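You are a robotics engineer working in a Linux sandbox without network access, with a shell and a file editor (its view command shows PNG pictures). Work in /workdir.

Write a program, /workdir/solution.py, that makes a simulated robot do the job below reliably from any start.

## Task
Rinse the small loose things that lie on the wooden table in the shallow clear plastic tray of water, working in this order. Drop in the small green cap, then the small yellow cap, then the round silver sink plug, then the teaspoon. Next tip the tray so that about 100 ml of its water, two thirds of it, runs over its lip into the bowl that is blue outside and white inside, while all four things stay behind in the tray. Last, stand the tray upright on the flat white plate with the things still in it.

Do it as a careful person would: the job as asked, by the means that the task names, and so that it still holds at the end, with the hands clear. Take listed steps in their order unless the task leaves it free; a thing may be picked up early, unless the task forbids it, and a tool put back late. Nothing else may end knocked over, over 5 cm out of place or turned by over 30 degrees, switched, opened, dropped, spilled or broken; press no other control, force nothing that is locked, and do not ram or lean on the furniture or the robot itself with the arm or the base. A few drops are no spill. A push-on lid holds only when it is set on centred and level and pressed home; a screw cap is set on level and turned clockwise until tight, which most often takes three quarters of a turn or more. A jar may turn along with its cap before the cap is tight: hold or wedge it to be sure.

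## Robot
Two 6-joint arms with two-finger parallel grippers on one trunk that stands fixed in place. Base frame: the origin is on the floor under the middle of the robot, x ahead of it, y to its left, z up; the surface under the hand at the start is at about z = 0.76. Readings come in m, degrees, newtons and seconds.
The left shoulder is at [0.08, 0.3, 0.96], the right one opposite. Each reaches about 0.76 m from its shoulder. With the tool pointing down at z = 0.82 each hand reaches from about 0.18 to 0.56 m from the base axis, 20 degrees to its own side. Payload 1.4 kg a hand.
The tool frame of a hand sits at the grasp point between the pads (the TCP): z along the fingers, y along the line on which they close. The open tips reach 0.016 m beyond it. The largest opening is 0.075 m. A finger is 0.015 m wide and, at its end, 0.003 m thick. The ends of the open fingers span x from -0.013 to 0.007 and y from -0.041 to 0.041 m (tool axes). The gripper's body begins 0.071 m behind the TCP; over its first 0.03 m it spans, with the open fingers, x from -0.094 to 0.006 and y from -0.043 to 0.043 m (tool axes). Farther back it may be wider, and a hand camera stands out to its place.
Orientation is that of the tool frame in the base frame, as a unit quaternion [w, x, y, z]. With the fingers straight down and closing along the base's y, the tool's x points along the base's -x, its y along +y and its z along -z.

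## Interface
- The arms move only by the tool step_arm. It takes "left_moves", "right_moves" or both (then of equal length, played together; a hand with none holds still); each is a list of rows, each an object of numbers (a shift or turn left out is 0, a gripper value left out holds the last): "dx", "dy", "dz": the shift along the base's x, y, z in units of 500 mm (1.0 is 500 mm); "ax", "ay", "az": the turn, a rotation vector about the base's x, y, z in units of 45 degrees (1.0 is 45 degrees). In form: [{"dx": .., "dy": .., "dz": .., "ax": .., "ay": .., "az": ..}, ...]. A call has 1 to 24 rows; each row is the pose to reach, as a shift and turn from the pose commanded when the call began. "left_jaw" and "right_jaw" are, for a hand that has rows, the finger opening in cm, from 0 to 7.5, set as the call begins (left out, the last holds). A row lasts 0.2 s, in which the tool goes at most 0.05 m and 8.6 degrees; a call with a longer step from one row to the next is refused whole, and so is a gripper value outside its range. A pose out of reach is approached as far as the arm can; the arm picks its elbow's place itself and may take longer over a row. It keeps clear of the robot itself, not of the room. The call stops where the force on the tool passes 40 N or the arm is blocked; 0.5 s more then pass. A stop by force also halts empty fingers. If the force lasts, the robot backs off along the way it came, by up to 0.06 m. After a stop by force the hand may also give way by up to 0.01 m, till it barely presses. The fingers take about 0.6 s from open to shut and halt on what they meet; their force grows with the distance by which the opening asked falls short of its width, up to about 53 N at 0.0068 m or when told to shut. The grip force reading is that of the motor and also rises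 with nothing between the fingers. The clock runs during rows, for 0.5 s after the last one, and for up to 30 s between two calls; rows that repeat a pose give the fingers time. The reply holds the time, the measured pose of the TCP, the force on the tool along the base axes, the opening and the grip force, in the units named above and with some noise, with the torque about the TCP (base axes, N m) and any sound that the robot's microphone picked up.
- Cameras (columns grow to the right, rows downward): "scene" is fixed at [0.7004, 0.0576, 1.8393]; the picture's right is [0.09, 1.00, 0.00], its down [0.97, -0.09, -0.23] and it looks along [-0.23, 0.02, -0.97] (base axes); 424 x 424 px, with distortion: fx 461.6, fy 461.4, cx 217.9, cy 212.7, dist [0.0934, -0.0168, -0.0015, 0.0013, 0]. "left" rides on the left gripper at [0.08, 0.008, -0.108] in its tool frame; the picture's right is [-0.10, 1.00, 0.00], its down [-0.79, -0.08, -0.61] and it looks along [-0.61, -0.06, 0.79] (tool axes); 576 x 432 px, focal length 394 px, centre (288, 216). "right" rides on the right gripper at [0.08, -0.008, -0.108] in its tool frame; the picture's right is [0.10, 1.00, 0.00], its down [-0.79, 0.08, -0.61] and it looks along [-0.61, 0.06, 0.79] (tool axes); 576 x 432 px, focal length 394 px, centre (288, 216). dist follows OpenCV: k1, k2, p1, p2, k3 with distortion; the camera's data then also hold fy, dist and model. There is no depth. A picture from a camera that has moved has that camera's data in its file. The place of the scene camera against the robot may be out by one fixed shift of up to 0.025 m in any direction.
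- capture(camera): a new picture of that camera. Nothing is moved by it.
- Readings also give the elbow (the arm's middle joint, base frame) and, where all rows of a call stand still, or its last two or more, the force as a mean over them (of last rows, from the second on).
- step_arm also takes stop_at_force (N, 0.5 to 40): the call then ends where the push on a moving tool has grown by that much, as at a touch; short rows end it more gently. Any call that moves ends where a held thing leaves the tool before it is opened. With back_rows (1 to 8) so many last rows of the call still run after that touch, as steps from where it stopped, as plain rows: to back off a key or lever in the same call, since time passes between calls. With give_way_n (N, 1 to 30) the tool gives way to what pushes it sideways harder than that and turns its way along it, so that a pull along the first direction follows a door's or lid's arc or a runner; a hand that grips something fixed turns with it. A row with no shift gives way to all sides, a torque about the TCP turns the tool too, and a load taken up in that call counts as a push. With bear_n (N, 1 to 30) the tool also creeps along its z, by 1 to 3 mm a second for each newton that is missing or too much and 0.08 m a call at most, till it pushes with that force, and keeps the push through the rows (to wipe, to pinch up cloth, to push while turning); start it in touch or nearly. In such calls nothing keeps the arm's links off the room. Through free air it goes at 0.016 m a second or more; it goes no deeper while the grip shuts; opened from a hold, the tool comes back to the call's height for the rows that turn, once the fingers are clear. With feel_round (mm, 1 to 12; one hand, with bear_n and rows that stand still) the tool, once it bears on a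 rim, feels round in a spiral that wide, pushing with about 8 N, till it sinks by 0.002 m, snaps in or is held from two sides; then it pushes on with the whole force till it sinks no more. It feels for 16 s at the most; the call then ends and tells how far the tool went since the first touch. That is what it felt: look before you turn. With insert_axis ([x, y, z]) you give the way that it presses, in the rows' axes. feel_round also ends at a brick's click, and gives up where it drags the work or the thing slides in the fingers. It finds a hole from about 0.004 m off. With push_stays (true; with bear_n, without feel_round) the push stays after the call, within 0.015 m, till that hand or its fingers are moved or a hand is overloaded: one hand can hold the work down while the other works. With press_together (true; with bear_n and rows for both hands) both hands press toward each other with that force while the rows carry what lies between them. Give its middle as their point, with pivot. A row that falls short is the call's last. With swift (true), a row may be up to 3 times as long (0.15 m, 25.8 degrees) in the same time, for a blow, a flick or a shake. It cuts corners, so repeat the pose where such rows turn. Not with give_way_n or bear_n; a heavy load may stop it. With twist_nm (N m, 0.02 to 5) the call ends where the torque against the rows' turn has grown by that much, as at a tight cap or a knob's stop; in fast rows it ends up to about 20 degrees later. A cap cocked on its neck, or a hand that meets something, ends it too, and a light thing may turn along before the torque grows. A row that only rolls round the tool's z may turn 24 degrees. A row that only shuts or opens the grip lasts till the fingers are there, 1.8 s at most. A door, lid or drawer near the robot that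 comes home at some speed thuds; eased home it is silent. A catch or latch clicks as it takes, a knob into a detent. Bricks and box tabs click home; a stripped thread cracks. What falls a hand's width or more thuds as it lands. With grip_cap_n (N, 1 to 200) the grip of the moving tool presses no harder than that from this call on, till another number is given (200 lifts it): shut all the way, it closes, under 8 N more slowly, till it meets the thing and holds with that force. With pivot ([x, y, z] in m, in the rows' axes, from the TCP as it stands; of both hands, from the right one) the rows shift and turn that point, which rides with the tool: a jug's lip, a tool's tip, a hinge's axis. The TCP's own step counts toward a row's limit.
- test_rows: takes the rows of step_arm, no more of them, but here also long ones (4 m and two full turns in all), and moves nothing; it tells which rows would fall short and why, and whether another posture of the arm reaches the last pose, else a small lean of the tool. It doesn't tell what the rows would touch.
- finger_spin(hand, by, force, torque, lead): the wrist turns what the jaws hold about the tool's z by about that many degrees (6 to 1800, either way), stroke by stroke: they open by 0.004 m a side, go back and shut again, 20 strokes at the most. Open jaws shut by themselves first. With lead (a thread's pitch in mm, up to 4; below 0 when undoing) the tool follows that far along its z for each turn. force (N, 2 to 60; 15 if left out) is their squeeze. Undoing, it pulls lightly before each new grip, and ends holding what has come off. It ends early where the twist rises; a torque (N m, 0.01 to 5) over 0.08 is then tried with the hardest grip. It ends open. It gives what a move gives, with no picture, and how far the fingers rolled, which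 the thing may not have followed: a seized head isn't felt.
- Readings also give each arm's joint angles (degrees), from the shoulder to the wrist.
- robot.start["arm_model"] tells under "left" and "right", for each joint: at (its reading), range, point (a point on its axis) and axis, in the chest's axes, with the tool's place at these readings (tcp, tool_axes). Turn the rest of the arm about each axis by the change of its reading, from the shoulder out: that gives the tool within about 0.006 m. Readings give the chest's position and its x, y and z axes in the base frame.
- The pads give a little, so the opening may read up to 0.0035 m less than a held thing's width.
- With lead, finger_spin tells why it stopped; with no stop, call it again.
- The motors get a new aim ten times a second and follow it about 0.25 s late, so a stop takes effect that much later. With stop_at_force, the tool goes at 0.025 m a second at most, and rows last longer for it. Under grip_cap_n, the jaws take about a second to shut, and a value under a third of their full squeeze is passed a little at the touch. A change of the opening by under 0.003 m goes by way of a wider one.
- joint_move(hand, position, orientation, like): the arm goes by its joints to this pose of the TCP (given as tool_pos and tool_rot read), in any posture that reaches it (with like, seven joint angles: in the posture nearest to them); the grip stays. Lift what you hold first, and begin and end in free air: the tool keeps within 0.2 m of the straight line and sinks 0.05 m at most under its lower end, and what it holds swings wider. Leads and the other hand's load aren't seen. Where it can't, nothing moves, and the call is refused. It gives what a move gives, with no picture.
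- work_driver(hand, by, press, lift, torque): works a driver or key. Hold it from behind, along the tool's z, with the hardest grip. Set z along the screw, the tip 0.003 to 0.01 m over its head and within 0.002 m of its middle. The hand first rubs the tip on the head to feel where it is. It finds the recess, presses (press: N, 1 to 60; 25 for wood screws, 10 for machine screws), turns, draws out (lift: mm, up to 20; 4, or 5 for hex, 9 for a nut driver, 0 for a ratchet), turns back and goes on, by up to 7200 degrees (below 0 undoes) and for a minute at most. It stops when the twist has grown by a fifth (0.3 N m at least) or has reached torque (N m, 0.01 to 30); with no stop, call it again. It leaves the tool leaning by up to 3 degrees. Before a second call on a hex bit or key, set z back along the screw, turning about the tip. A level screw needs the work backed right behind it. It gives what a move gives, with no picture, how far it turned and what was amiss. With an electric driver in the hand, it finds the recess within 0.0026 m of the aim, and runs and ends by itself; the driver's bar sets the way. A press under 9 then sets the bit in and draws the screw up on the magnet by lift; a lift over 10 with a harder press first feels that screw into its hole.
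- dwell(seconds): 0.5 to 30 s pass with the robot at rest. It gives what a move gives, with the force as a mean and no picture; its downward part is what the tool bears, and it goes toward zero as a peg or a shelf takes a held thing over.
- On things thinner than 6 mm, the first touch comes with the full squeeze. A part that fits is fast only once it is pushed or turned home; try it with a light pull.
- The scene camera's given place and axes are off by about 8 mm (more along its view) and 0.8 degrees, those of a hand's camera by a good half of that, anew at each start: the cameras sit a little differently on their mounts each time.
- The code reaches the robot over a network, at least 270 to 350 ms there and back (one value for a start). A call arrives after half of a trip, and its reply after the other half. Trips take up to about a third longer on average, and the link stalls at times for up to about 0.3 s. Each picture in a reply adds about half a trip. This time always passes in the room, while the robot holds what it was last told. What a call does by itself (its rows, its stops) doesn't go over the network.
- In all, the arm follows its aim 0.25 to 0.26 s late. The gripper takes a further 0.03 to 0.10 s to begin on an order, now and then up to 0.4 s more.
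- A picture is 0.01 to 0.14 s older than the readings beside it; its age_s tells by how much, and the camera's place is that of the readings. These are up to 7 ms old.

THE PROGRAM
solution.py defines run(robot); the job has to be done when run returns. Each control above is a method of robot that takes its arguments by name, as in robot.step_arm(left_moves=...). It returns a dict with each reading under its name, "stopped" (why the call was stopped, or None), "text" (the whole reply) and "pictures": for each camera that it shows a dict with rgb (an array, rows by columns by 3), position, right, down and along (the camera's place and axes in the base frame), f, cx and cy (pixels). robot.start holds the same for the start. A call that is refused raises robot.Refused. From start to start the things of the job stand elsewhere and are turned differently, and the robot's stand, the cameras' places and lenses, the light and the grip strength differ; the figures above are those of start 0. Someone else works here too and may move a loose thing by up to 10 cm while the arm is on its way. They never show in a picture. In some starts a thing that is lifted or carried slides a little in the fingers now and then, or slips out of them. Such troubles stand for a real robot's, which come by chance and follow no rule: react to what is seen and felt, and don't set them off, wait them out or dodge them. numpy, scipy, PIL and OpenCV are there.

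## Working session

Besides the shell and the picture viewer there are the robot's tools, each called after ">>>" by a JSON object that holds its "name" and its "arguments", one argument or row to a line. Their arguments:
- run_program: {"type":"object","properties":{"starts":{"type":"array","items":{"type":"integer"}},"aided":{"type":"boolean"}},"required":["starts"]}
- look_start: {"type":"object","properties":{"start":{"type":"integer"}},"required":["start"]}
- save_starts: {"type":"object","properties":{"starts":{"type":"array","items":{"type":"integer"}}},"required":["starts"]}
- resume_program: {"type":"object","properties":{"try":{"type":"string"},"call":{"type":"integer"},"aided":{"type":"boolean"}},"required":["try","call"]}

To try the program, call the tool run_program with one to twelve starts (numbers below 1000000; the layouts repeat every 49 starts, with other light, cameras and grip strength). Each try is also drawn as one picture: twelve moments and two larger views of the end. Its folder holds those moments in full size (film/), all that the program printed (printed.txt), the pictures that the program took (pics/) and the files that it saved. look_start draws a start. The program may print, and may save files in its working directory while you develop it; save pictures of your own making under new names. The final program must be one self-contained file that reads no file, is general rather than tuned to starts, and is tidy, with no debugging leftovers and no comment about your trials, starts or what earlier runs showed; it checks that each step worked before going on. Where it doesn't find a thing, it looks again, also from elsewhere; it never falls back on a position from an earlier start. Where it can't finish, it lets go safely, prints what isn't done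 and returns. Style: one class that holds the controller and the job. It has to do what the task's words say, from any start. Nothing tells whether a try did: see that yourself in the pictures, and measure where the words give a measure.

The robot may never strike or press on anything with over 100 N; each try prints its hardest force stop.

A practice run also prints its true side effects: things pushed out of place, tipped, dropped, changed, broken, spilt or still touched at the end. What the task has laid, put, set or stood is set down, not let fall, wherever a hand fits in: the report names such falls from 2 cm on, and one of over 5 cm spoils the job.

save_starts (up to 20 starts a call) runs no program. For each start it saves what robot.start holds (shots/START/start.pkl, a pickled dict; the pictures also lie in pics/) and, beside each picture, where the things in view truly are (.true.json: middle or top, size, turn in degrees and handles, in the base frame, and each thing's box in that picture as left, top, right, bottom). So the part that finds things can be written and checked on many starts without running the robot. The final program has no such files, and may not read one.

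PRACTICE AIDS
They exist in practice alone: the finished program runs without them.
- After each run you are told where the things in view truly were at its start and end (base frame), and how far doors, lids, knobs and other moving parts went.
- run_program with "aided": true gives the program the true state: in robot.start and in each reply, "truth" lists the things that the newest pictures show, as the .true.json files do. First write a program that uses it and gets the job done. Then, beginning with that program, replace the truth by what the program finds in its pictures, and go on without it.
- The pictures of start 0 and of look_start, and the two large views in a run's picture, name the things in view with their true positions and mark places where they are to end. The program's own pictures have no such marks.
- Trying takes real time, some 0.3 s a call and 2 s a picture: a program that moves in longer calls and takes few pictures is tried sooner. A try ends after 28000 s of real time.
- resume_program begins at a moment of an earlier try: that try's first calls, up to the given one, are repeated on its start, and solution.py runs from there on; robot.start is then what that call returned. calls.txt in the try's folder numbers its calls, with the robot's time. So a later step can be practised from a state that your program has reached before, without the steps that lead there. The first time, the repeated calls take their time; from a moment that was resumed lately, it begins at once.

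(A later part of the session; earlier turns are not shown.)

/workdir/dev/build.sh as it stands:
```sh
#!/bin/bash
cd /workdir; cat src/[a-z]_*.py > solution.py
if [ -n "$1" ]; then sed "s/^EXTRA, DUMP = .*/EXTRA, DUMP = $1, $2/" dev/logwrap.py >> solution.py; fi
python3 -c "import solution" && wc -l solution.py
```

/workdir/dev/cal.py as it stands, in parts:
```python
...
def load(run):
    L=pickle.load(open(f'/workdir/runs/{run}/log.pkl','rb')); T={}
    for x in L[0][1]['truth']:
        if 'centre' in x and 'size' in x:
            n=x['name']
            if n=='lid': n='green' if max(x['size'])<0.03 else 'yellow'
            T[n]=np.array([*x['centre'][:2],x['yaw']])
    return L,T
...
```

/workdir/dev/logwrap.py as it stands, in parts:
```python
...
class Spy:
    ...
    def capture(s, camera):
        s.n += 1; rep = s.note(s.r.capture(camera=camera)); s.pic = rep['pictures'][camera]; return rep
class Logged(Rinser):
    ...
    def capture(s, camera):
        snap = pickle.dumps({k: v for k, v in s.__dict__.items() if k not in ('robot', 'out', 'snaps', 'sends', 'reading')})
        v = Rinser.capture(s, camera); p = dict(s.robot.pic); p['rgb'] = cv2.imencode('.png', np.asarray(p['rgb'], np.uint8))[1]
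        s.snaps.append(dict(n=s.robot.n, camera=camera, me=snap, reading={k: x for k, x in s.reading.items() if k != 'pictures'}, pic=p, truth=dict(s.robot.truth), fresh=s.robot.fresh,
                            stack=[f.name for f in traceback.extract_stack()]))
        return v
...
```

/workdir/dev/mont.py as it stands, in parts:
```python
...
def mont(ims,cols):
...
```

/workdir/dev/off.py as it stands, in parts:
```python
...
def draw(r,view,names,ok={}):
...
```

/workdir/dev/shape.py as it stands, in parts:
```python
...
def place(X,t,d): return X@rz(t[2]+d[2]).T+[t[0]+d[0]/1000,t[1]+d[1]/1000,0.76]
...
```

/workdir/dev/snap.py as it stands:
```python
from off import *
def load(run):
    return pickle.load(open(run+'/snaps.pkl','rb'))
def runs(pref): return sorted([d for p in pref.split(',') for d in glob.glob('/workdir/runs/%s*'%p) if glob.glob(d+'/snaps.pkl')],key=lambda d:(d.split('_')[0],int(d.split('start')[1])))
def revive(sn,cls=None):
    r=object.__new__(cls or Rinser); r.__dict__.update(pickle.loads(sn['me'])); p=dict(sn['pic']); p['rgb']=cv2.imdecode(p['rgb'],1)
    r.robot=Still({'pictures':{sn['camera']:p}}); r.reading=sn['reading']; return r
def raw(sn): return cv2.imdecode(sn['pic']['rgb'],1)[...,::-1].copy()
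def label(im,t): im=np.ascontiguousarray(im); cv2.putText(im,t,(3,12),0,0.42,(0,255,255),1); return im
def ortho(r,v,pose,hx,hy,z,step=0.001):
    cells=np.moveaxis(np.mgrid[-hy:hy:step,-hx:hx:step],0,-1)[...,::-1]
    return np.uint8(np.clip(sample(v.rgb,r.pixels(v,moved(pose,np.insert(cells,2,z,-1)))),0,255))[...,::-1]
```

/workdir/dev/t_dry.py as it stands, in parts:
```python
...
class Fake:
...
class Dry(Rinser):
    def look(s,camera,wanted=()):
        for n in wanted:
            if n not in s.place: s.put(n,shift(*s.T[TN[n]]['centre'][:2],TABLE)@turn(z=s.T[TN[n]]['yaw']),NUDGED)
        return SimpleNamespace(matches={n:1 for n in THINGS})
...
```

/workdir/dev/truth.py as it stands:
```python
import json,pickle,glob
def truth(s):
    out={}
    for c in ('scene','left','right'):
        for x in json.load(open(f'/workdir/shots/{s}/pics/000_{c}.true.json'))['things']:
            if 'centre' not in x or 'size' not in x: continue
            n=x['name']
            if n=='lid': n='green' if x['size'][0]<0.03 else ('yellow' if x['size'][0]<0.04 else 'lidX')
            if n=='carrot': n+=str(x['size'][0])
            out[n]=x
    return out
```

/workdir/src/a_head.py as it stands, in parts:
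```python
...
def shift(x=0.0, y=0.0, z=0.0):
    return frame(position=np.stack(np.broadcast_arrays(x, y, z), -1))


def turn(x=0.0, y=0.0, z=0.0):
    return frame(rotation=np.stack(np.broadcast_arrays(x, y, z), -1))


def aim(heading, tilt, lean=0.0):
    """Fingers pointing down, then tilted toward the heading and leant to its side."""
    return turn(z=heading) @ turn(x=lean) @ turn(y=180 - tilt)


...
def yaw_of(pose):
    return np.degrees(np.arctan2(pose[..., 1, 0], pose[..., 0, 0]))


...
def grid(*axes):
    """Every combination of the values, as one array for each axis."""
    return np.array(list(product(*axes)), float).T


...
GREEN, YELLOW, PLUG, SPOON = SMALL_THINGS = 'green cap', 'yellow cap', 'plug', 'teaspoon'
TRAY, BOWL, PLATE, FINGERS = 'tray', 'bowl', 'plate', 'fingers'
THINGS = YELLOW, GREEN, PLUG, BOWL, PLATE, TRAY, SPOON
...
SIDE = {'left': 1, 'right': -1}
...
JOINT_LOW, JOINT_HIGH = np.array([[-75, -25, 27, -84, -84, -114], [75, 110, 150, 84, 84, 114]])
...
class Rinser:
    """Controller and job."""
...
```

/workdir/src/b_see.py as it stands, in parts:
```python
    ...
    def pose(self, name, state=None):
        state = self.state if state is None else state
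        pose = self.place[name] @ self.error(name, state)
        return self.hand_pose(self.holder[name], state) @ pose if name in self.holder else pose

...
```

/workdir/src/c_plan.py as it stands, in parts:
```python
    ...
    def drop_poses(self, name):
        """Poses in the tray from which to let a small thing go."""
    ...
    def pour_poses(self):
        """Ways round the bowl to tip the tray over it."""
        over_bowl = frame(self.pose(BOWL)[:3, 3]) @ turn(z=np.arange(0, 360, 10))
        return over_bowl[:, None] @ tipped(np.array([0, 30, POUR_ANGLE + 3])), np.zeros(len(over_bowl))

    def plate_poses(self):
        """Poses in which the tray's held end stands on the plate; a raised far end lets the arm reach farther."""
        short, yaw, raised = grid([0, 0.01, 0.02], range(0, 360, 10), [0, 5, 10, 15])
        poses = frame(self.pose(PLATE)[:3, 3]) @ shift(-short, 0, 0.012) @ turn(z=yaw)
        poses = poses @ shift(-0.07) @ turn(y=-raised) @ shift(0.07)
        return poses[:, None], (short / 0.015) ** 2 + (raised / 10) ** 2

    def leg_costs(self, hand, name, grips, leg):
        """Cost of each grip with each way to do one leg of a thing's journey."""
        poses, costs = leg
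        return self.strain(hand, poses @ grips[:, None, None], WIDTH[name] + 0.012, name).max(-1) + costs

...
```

View /workdir/dev/m.png

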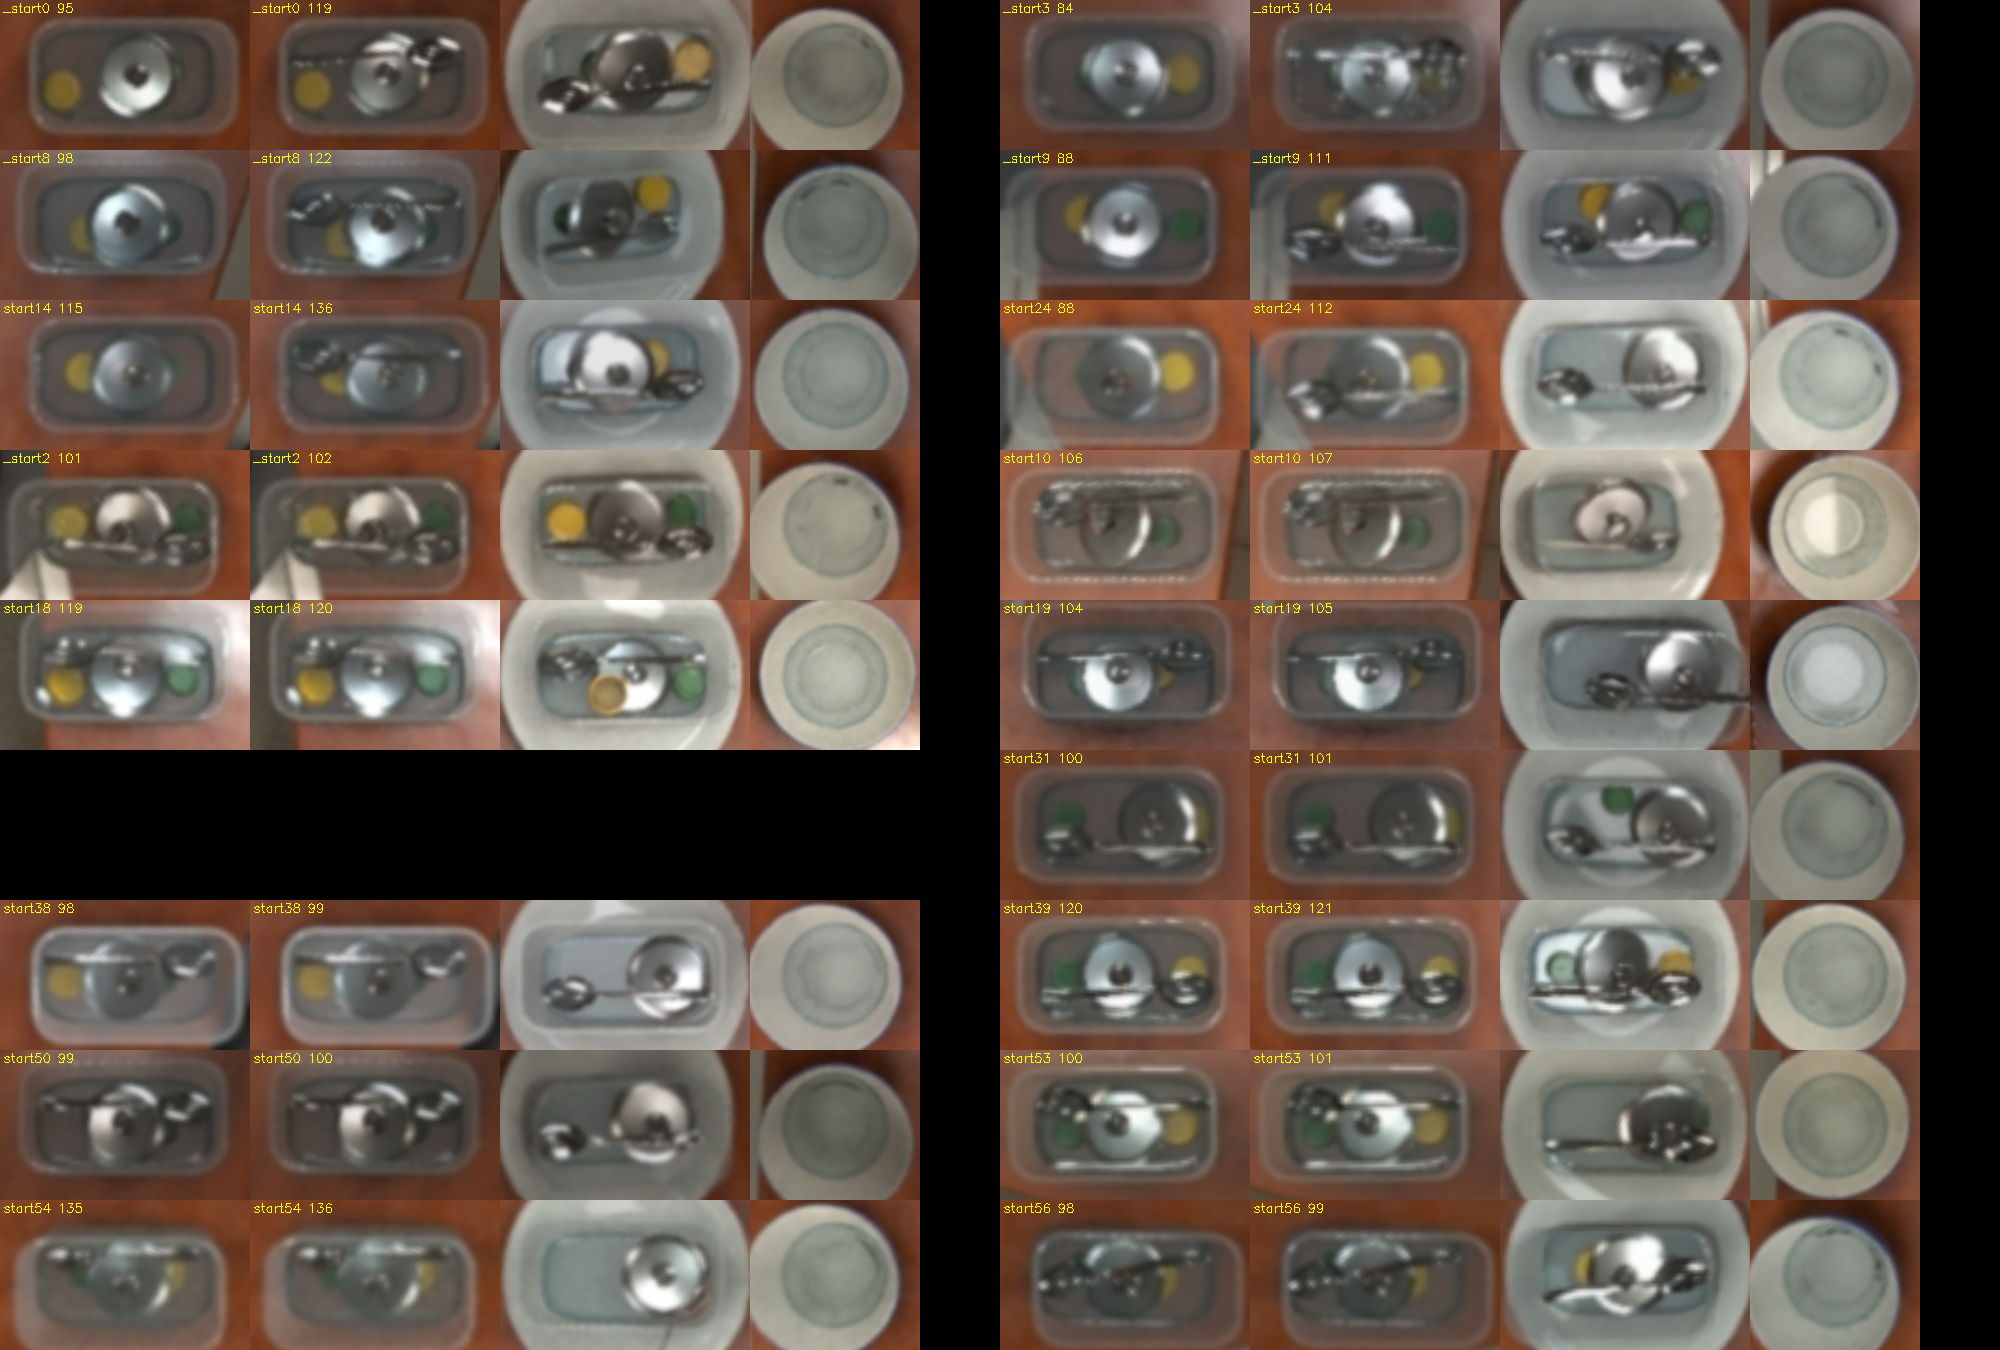

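```bash
cd /workdir/dev && cat off.py && cat > t_spoon.py <<'E'
from off import *
import off
src=open('t_dry.py').read().split('for st in eval')[0]; exec(src)
JOINT_LOW[2]=int(sys.argv[1])
class P(Dry):
    leans=[-24,-12,0,12,24]; yaws=range(-30,31,10)
    def grips(s,name):
        if name==SPOON:
            heading, tilt, lean = grid([0, 180], [0, 15, 28, 38], s.leans)
            poses = shift(0.003, 0, 0.006 + abs(lean) * 0.00008) @ aim(heading, tilt, lean)
            return poses, ((tilt - 15) / 60) ** 2 + (lean / 25) ** 2
        return Rinser.grips(name)
    def pick_poses(s,name):
        if name==SPOON:
            yaw=np.array(s.yaws); return (s.pose(name) @ turn(z=yaw))[:, None], (yaw / 35) ** 2
        return Rinser.pick_poses(s,name)
    def costs(s,name,legs):
        g,gc=s.grips(name); fl=s.pick_poses(name); out=[]
        for hand in SIDE:
            first,*later=(s.leg_costs(hand,name,g,l) for l in (fl,*legs))
            out.append(first+(gc+sum(l.min(1) for l in later))[:,None])
        return np.array(out)
for st in range(40):
    rb=Fake(pickle.load(open(f'/workdir/shots/{st}/start.pkl','rb'))); r=rb.r=P(rb); r.T=truth(st); r.look('scene',THINGS)
    line='%2d'%st
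    for n in (GREEN,YELLOW,PLUG):
        line+=' %4.1f'%r.costs(n,[r.drop_poses(n)]).min(); del r.place[n]
    sp=r.place.pop(SPOON)
    c=r.costs(TRAY,[r.pour_poses(),r.plate_poses()]).min((0,1)); r.place[SPOON]=sp
    end=c.argmin(); line+=' | tray %4.1f %4.1f | spoon'%(c[end],c[1-end])
    P_,C_=r.drop_poses(SPOON); h=len(C_)//2; halves=[(P_[:h],C_[:h]),(P_[h:],C_[h:])]
    for r.leans,r.yaws in (([-24,-12,0,12,24],range(-30,31,10)),([-12,0,12],range(-45,46,15)),([0],range(-60,61,15))):
        line+='  %4.1f/%4.1f'%tuple(r.costs(SPOON,[halves[k]]).min() for k in (end,1-end))
    print(line,np.round(r.pose(SPOON)[:2,3],2),'%d'%yaw_of(r.pose(SPOON)),np.round(r.pose(TRAY)[:2,3],2),'%d'%yaw_of(r.pose(TRAY)@turn(z=180*end)))
E
./build.sh; time python3 t_spoon.py 37
```

```text
import sys,pickle,glob,json,time; sys.path.insert(0,'/workdir/dev')
import numpy as np
from mont import mont
from truth import truth
exec(''.join(open(f).read() for f in sorted(glob.glob('/workdir/src/[a-z]_*.py'))))
np.set_printoptions(linewidth=200,suppress=True,precision=2)
TN={GREEN:'green',YELLOW:'yellow',PLUG:'plug',SPOON:'teaspoon',TRAY:'food box',BOWL:'cereal bowl',PLATE:'side plate'}
class Still:
    def __init__(s,start): s.start=s.now=start
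    def capture(s,camera): return s.now
def draw(r,view,names,ok={}):
    im=view.rgb[...,::-1].astype(np.uint8).copy(); im[view.free<0.5]=im[view.free<0.5]//2+np.uint8([60,0,0])
    for n in names:
        if n==FINGERS: pose=r.hand_pose(view.camera); parts=[finger(s,r.opening(view.camera),FINGER[:2]) for s in(1,-1)]
        else: pose=r.pose(n); parts=SHAPE[n]
        for u in r.pixels(view,moved(pose,r.outline(parts,lambda p:r.pixels(view,moved(pose,p)))[0]))[::2]:
            if abs(u).max()<2000: cv2.circle(im,(int(round(u[0])),int(round(u[1]))),0,(0,255,0) if ok.get(n) else (255,0,255),-1)
    return im
926 solution.py
 0  0.7  0.4  0.4 | tray  0.3  inf | spoon   1.9/ 1.2   2.1/ 1.2   4.2/ 1.2 [ 0.61 -0.13] -96 [0.53 0.11] -22
 1  1.0  0.7  0.4 | tray  0.8  inf | spoon   1.3/ 0.9   1.2/ 0.9   1.2/ 1.5 [ 0.59 -0.25] 89 [0.57 0.05] -18
 2  1.0  0.6  0.3 | tray  2.1  inf | spoon   0.9/ 4.7   0.9/ inf   1.0/ inf [ 0.67 -0.27] -35 [0.53 0.03] 9
 3  0.7  0.7  0.4 | tray  0.7  0.7 | spoon   1.6/ 0.9   1.7/ 0.9   2.5/ 1.2 [ 0.62 -0.28] 78 [0.52 0.08] -97
 4  1.0  0.6  0.4 | tray  0.6  0.6 | spoon   1.2/ 2.2   1.1/ 2.2   2.0/ 3.9 [ 0.64 -0.16] -88 [0.5  0.11] -106
 5  0.5  0.4  0.1 | tray  0.7  inf | spoon   1.0/ 1.7   1.1/ 2.1   1.5/ 3.9 [ 0.65 -0.32] 106 [ 0.51 -0.02] -81
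 6  0.5  0.5  0.2 | tray  0.2  inf | spoon   1.6/ 1.0   2.1/ 1.1   3.7/ 1.5 [ 0.63 -0.17] -89 [0.54 0.01] -10
 7  0.6  0.6  0.3 | tray  0.7  1.3 | spoon   1.6/ 2.5   1.8/ 3.1   3.8/ 4.4 [ 0.67 -0.21] -86 [0.51 0.07] -78
 8  1.0  0.5  0.3 | tray  3.2  inf | spoon   3.1/ 3.1   inf/ inf   inf/ inf [ 0.72 -0.22] 92 [0.55 0.01] -18
 9  0.7  0.4  0.8 | tray  0.9  inf | spoon   2.6/ 1.9   2.6/ 1.9   2.6/ 3.4 [ 0.61 -0.12] 99 [0.5  0.22] -2
10  1.3  0.9  0.5 | tray  3.1  inf | spoon   1.8/ 1.9   2.7/ 2.0   4.7/ 2.8 [ 0.67 -0.29] -97 [0.55 0.08] -9
11  1.1  0.6  0.4 | tray  0.8  inf | spoon   inf/ 1.0   inf/ 1.0   inf/ 1.1 [ 0.61 -0.01] 177 [0.52 0.11] -17
12  0.9  0.6  0.5 | tray  0.7  inf | spoon   3.4/ 0.7   3.2/ 0.7   inf/ 0.7 [ 0.62 -0.2 ] 137 [0.54 0.1 ] 15
13  0.5  0.5  0.3 | tray  0.2  inf | spoon   1.8/ 0.6   1.8/ 0.6   2.1/ 0.6 [ 0.57 -0.26] 124 [0.53 0.03] 33
14  0.5  0.5  0.2 | tray  1.1  inf | spoon   0.7/ 2.4   0.7/ 2.4   0.7/ 2.4 [ 0.51 -0.17] -6 [0.52 0.04] -25
15  1.0  0.7  0.4 | tray  0.7  inf | spoon   1.0/ 2.2   1.0/ 2.2   1.3/ 3.8 [ 0.61 -0.2 ] -57 [0.57 0.07] -29
16  0.6  0.4  0.3 | tray  0.2  0.2 | spoon   2.0/ 0.7   2.0/ 0.7   2.5/ 0.7 [ 0.56 -0.15] -28 [0.5 0.1] -89
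17  0.7  0.6  0.3 | tray  0.6  inf | spoon   1.2/ 1.0   1.3/ 1.0   1.4/ 1.0 [ 0.58 -0.14] 0 [0.53 0.09] -58
18  0.9  0.5  0.3 | tray  2.8  inf | spoon   2.9/ 0.9   inf/ 0.9   inf/ 1.1 [ 0.67 -0.23] -124 [0.54 0.  ] 2
19  0.7  0.4  0.3 | tray  0.2  0.5 | spoon   1.0/ 0.8   1.0/ 0.8   1.0/ 0.8 [ 0.47 -0.24] 80 [0.54 0.07] -94
20  0.5  0.5  0.3 | tray  0.2  inf | spoon   1.0/ 0.9   1.0/ 0.9   1.7/ 0.9 [ 0.59 -0.23] -95 [0.53 0.02] -16
21  1.0  0.8  0.4 | tray  0.6  inf | spoon   inf/ 0.6   3.4/ 0.6   inf/ 0.6 [ 0.6  -0.25] -138 [0.57 0.04] 18
22  0.6  0.5  0.3 | tray  0.3  inf | spoon   1.3/ 0.7   1.3/ 0.7   2.4/ 0.7 [ 0.58 -0.19] -106 [0.54 0.05] -29
23  0.7  0.6  0.3 | tray  0.6  inf | spoon   1.1/ 1.9   1.2/ 2.0   2.1/ 2.1 [ 0.63 -0.19] -62 [0.53 0.08] -52
24  2.9  0.6  0.6 | tray  2.4  inf | spoon   3.2/ 1.3   inf/ 1.3   inf/ 1.6 [ 0.64 -0.12] -101 [0.55 0.15] 27
25  0.7  0.6  0.3 | tray  0.7  inf | spoon   inf/ 0.6   inf/ 0.6   inf/ 0.6 [ 0.61 -0.13] -169 [0.53 0.04] -7
26  1.4  1.0  0.5 | tray  0.7  inf | spoon   1.6/ 1.1   1.7/ 1.0   2.9/ 1.0 [ 0.62 -0.25] -99 [0.61 0.03] 4
27  1.2  0.9  0.5 | tray  0.7  inf | spoon   1.0/ 1.1   1.1/ 1.2   1.2/ 1.2 [ 0.58 -0.21] -77 [0.6  0.04] -9
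28  0.8  0.7  0.4 | tray  0.6  inf | spoon   0.8/ inf   0.8/ inf   0.8/ inf [ 0.61 -0.25] -5 [0.56 0.05] 24
29  0.6  0.6  0.3 | tray  0.7  inf | spoon   2.9/ 0.6   2.8/ 0.6   inf/ 0.6 [ 0.6  -0.33] -142 [0.52 0.07] 20
30  0.7  0.6  0.3 | tray  0.3  0.5 | spoon   3.8/ 0.7   3.6/ 0.7   3.9/ 0.7 [ 0.48 -0.19] 29 [0.56 0.02] -109
31  0.5  0.5  0.3 | tray  0.8  inf | spoon   1.6/ 0.8   1.6/ 0.8   2.5/ 0.9 [ 0.61 -0.36] 102 [ 0.57 -0.04] 6
32  1.3  0.7  0.5 | tray  0.7  inf | spoon   1.3/ 1.6   1.3/ 2.0   1.3/ 2.0 [ 0.57 -0.14] 157 [0.59 0.07] -61
33  0.6  0.5  0.2 | tray  0.7  inf | spoon   2.0/ 0.8   2.1/ 0.8   3.8/ 0.9 [ 0.62 -0.28] 119 [0.54 0.01] -19
34  0.6  0.6  0.3 | tray  0.6  0.7 | spoon   2.1/ 0.9   2.2/ 0.9   3.8/ 1.0 [ 0.63 -0.27] 69 [0.5  0.07] -90
35  0.9  0.6  0.3 | tray  0.2  inf | spoon   0.7/ inf   0.7/ inf   0.7/ 4.6 [ 0.55 -0.16] 6 [0.55 0.02] -2
36  0.8  0.8  0.4 | tray  0.8  inf | spoon   1.7/ 0.8   1.7/ 0.8   1.9/ 0.8 [ 0.59 -0.3 ] 106 [0.56 0.05] -4
37  0.5  0.5  0.3 | tray  0.2  inf | spoon   0.8/ 1.8   0.8/ 1.9   0.9/ 2.2 [ 0.57 -0.17] -43 [0.52 0.07] -31
38  1.1  0.6  0.5 | tray  0.8  inf | spoon   2.3/ 1.0   3.2/ 1.0   inf/ 1.2 [ 0.61 -0.28] -140 [0.51 0.16] -18
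39  0.6  0.5  0.3 | tray  1.2  inf | spoon   0.7/ inf   0.7/ 3.4   0.7/ inf [ 0.6  -0.23] -18 [ 0.56 -0.04] 18
real	0m36.657s
user	0m35.195s
sys	0m1.568s
```

```bash
cd /workdir/dev && cat > v5.py <<'E'
from snap import *
ims=[]
for d in runs(sys.argv[1]):
    S,_=load(d)
    for sn in S:
        me=pickle.loads(sn['me'])
        if TRAY in me.get('holder',{}) and sn['camera']==me['holder'][TRAY]:
            r=revive(sn); r.poured=getattr(r,'poured',0); v=r.capture(sn['camera']); v.free[:]=1
            ims.append(label(cv2.resize(draw(r,v,[TRAY],{TRAY:1}),None,fx=0.66,fy=0.66,interpolation=cv2.INTER_AREA),d[-11:]+' %d'%sn['n']))
print(len(ims)); cv2.imwrite('m.png',mont(ims[:20],5))
E
python3 v5.py 013,014,024,025,026; ls ../runs/024_start19 ../runs/024_start19/pics ../runs/025_start19/pics | head -60
```

```text
15
../runs/024_start19:
calls.txt
film
film.png
pics
printed.txt
solution.py

../runs/024_start19/pics:
135_scene.json
135_scene.png
139_left.json
139_left.png
141_left.json
141_left.png
144_left.json
144_left.png
146_left.json
146_left.png

../runs/025_start19/pics:
136_scene.json
136_scene.png
143_left.json
143_left.png
145_scene.json
145_scene.png
146_left.json
146_left.png
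148_left.json
148_left.png
150_scene.json
150_scene.png
151_left.json
151_left.png
153_left.json
153_left.png
155_scene.json
155_scene.png
156_left.json
156_left.png
```

View /workdir/dev/m.png

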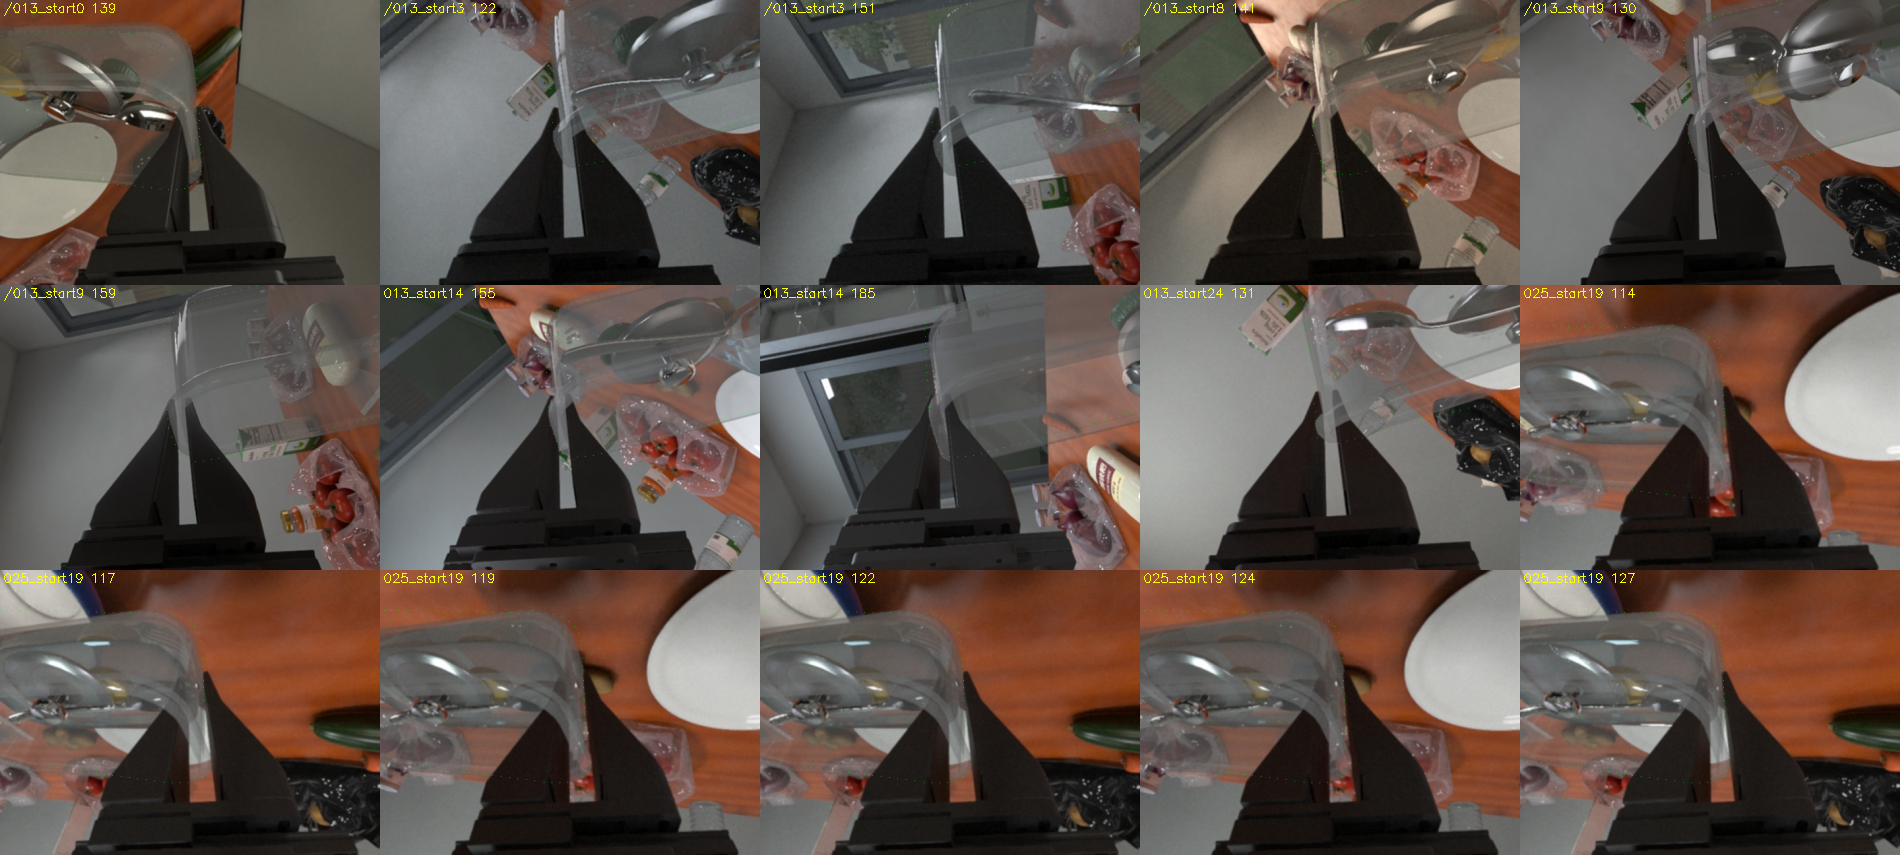

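```bash
cd /workdir/dev && cat > t_o.py <<'E'
from snap import *
for d in runs(sys.argv[1]):
    _,S=load(d)
    print(d[-11:],' '.join('%d:%.1f'%(n,1000*r[h+'_opening']) for n,h,p,rp,hold,r in S if TRAY in hold))
E
python3 t_o.py 014,025; grep -v "joints allow" ../runs/014_start19/out.txt | sed -n '/GRIP tray/,$p' | cut -c1-150 | head -24
```

```text
/014_start2 109:6.7 110:6.7 111:6.7 112:6.7 114:6.7 115:6.7 116:6.4 118:6.4 119:6.4 120:6.4 123:6.4 124:6.4 126:6.4 127:6.4 128:10.4 129:13.7 130:17.6
014_start10 114:6.8 115:6.8 116:6.8 117:6.8 119:6.8 120:6.5 121:6.5 123:6.5 124:6.5 125:6.5 128:6.5 129:6.5 131:6.5 132:6.5 133:11.2 134:14.0 135:18.0
014_start18 129:6.8 130:6.8 131:6.8 132:6.8 134:6.8 135:6.8 136:6.5 138:6.5 139:6.5 140:6.5 143:6.5 144:6.5 146:6.5 147:6.5 148:10.5 149:14.6 150:18.4
014_start19 112:6.9 113:6.9 114:7.8 116:7.7 117:7.2 118:7.2 120:7.2 121:7.2 124:7.0 125:7.0 127:7.0 128:7.0 129:10.0 130:14.0 131:18.0
014_start26 
014_start31 108:7.0 109:7.0 110:7.0 111:7.0 113:7.0 114:7.0 115:6.7 117:6.7 118:6.7 119:6.7 122:6.7 123:6.7 125:6.7 126:6.7 127:9.3 128:14.5 129:18.3
014_start38 106:6.7 107:6.7 108:6.7 110:6.6 111:6.5 112:6.4 114:6.4 115:6.4 118:6.4 119:6.4 121:6.4 122:6.4 123:10.4 124:14.4 125:18.4
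014_start39 128:6.6 129:6.8 130:6.6 132:6.6 133:6.6 134:6.4 136:6.4 137:6.4 140:6.4 141:6.4 143:6.4 144:6.4 145:10.4 146:14.4 147:18.4
014_start50 107:6.8 108:6.8 109:6.8 110:6.8 112:6.8 113:6.5 114:6.5 116:6.5 117:6.5 118:6.5 121:6.5 122:6.5 124:6.5 125:6.5 126:10.5 127:14.3 128:18.4
014_start53 110:6.7 111:6.7 112:6.7 114:6.5 115:6.5 116:6.5 118:6.5 119:6.5 122:6.5 123:6.5 124:6.5 126:6.5 127:6.5 128:10.5 129:14.3 130:18.4
014_start54 143:7.0 144:7.0 145:7.0 147:7.0 148:7.0 149:7.0 151:6.7 152:6.7 155:6.7 156:6.7 158:6.7 159:6.7 160:9.6 161:13.8 162:17.6
014_start56 106:7.0 107:7.0 108:7.0 110:6.7 111:6.7 112:6.7 114:6.7 115:6.7 118:6.7 119:6.7 121:6.7 122:6.7 123:9.4 124:14.4 125:18.5
025_start19 112:9.6 113:9.6 115:9.6 118:9.6 120:9.6 123:9.6 125:8.3
105 215.1 GRIP tray left q [-14.  56.  62.  46.   9. -16.] real 300
108 224.3 look scene bow-- pla99 tra96
108 224.3    tray [0.544, 0.069, 0.79] yaw 86.0 tilt 0 | gr[-28.  -1.  10.] t1 ye[23. -5. 10.] t0 pl[-6.  2. 30.] t2 te[ -0. -14.  25.] t9 y1
108 224.3 still tray True [  9.7 -10.4   0.5] y-1 -> [  9.6 -10.4   0.5] y-1
109 226.9 settle l [ 1.5  0.5 39.9] -> 1 [ 0.1  0.  -0.7] [ 0.   0.3 -0.1]
111 231.4 shut 0.0069 54.9
115 241.2 look scene bow92 pla99
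115 241.2    tray [0.427, 0.327, 0.863] yaw 79.0 tilt 7 | ye[15. -1.  9.] t7 pl[24.  1. 28.] t7 te[11. 17. 33.] t22 y177
115 241.2 still bowl True [12.9 -8.   0. ] -> [13.  -8.2  0. ] held [11.5 -5.3 24.9] y1 tilt 7
116 246.0 pitch 28.2 roll 0.4 lip [ -4.   -6.  128.1] open 0.0077 real 476
117 250.9 pitch 43.9 roll -0.8 lip [  8.2   7.6 116.9] open 0.0072 real 572
118 254.9 pitch 54.5 roll -0.3 lip [ -0.3   2.4 115.7] open 0.0072 real 640
122 267.8 look scene bow92 pla--
122 267.8    tray [0.548, 0.064, 0.879] yaw 84.0 tilt 6 | ye[28. -1. 11.] t6 pl[38.  1. 31.] t6 te[32. 19. 40.] t36 y180
122 267.8 NOTE water 101
123 267.8 look scene bow92 pla--
123 267.8    tray [0.548, 0.064, 0.879] yaw 84.0 tilt 6 | ye[28. -1. 11.] t6 pl[38.  2. 31.] t6 te[32. 19. 40.] t36 y180
123 267.8 change ('plate', 'tray') 0.000
126 276.3 look scene bow97 pla99
126 276.3    tray [0.637, 0.275, 0.836] yaw 149.0 tilt 7 | ye[29. -1. 11.] t7 pl[37.  1. 32.] t7 te[32. 19. 40.] t37 y181
126 276.3 still plate True [ 13.2 -11.2   0. ] -> [ 13.4 -11.1   0. ] held [ 8.  -6.1 13.1] y1 tilt 7
127 278.9 settle l [ 1.5 -0.  42. ] -> 1 [2.8 2.1 7.5] [-0.  -1.2  0.3]
136 294.0 look scene bow99 pla96
136 294.0    tray [0.637, 0.275, 0.8] yaw 150.0 tilt 3 | ye[-29.  -0.  11.] t3 pl[-38.  -1.  32.] t3 te[-25. -13.  40.] t33 y-8
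```

```bash
cd /workdir && grep -rh "out of reach" runs/*/out.txt runs/*/calls.txt runs/*/printed.txt | cut -c1-260 | sort | uniq | head -5; cd dev; python3 - <<'E'
from snap import *
K=set()
for d in runs('013,014'):
    S,_=load(d)
    for sn in S:
        for k,v in sn['reading'].items():
            if k not in K: K.add(k); print(repr(k)[:200], repr(v)[:100])
E
```

```text
    raise Hitch(f'the place for the {name} is out of reach')
257.6 [561.6  12.8 917.3] 0.0068 left hand out of reach, approached as far as the arm can
RuntimeError: the place for the tray is out of reach
'stopped' None
'text' "t: 4.3\nleft_tool_pos: [0.2719, 0.3294, 0.9928]\nleft_tool_rot: [0.085, -0.001, 0.996, 0.004]\nleft
't' 4.3
'left_tool_pos' [0.2719, 0.3294, 0.9928]
'left_tool_rot' [0.085, -0.001, 0.996, 0.004]
'left_wrist_force' [2.5, -0.6, 1.1]
'left_torque' [0.05, -0.01, 0.05]
'left_opening' 0.0749
'left_grasp_force' 0.1
'left_joint angles' [-7.0, -12.1, 0.0, 111.5, 70.8, 89.3, -6.8]
'left_elbow' [0.0249, 0.2959, 1.2179]
'right_tool_pos' [0.2711, -0.3284, 0.9921]
'right_tool_rot' [0.087, 0.003, 0.996, -0.003]
'right_wrist_force' [1.5, 0.9, 0.5]
'right_torque' [0.0, -0.05, -0.01]
'right_opening' 0.0749
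'right_grasp_force' 0.0
'right_joint angles' [-7.0, -12.5, 0.0, 112.0, 70.5, 89.1, -6.6]
'right_elbow' [0.0231, -0.2949, 1.2179]
"right joints allow a turn about the tool's z of" [130.0, -120.0]
'chest position' [-0.0001, -0.0001, 0.9601]
'chest axes' [[1.0, 0.0, 0.0], [0.0, 1.0, 0.0], [0.0, 0.0, 1.0]]
'truth' [{'name': 'lid', 'centre': [0.57, -0.01, 0.765], 'size': [0.027, 0.027, 0.011], 'yaw': -180.0, 'tilt
"left joints allow a turn about the tool's z of" [120.0, -120.0]
'heard' 'thud, thud'
'stops so far' '12, the hardest at 40 N'
'stopped in row 4 (right hand)' 'the force on the tool passed its limit at 40 N (the readings are from after the stop); the commande
```

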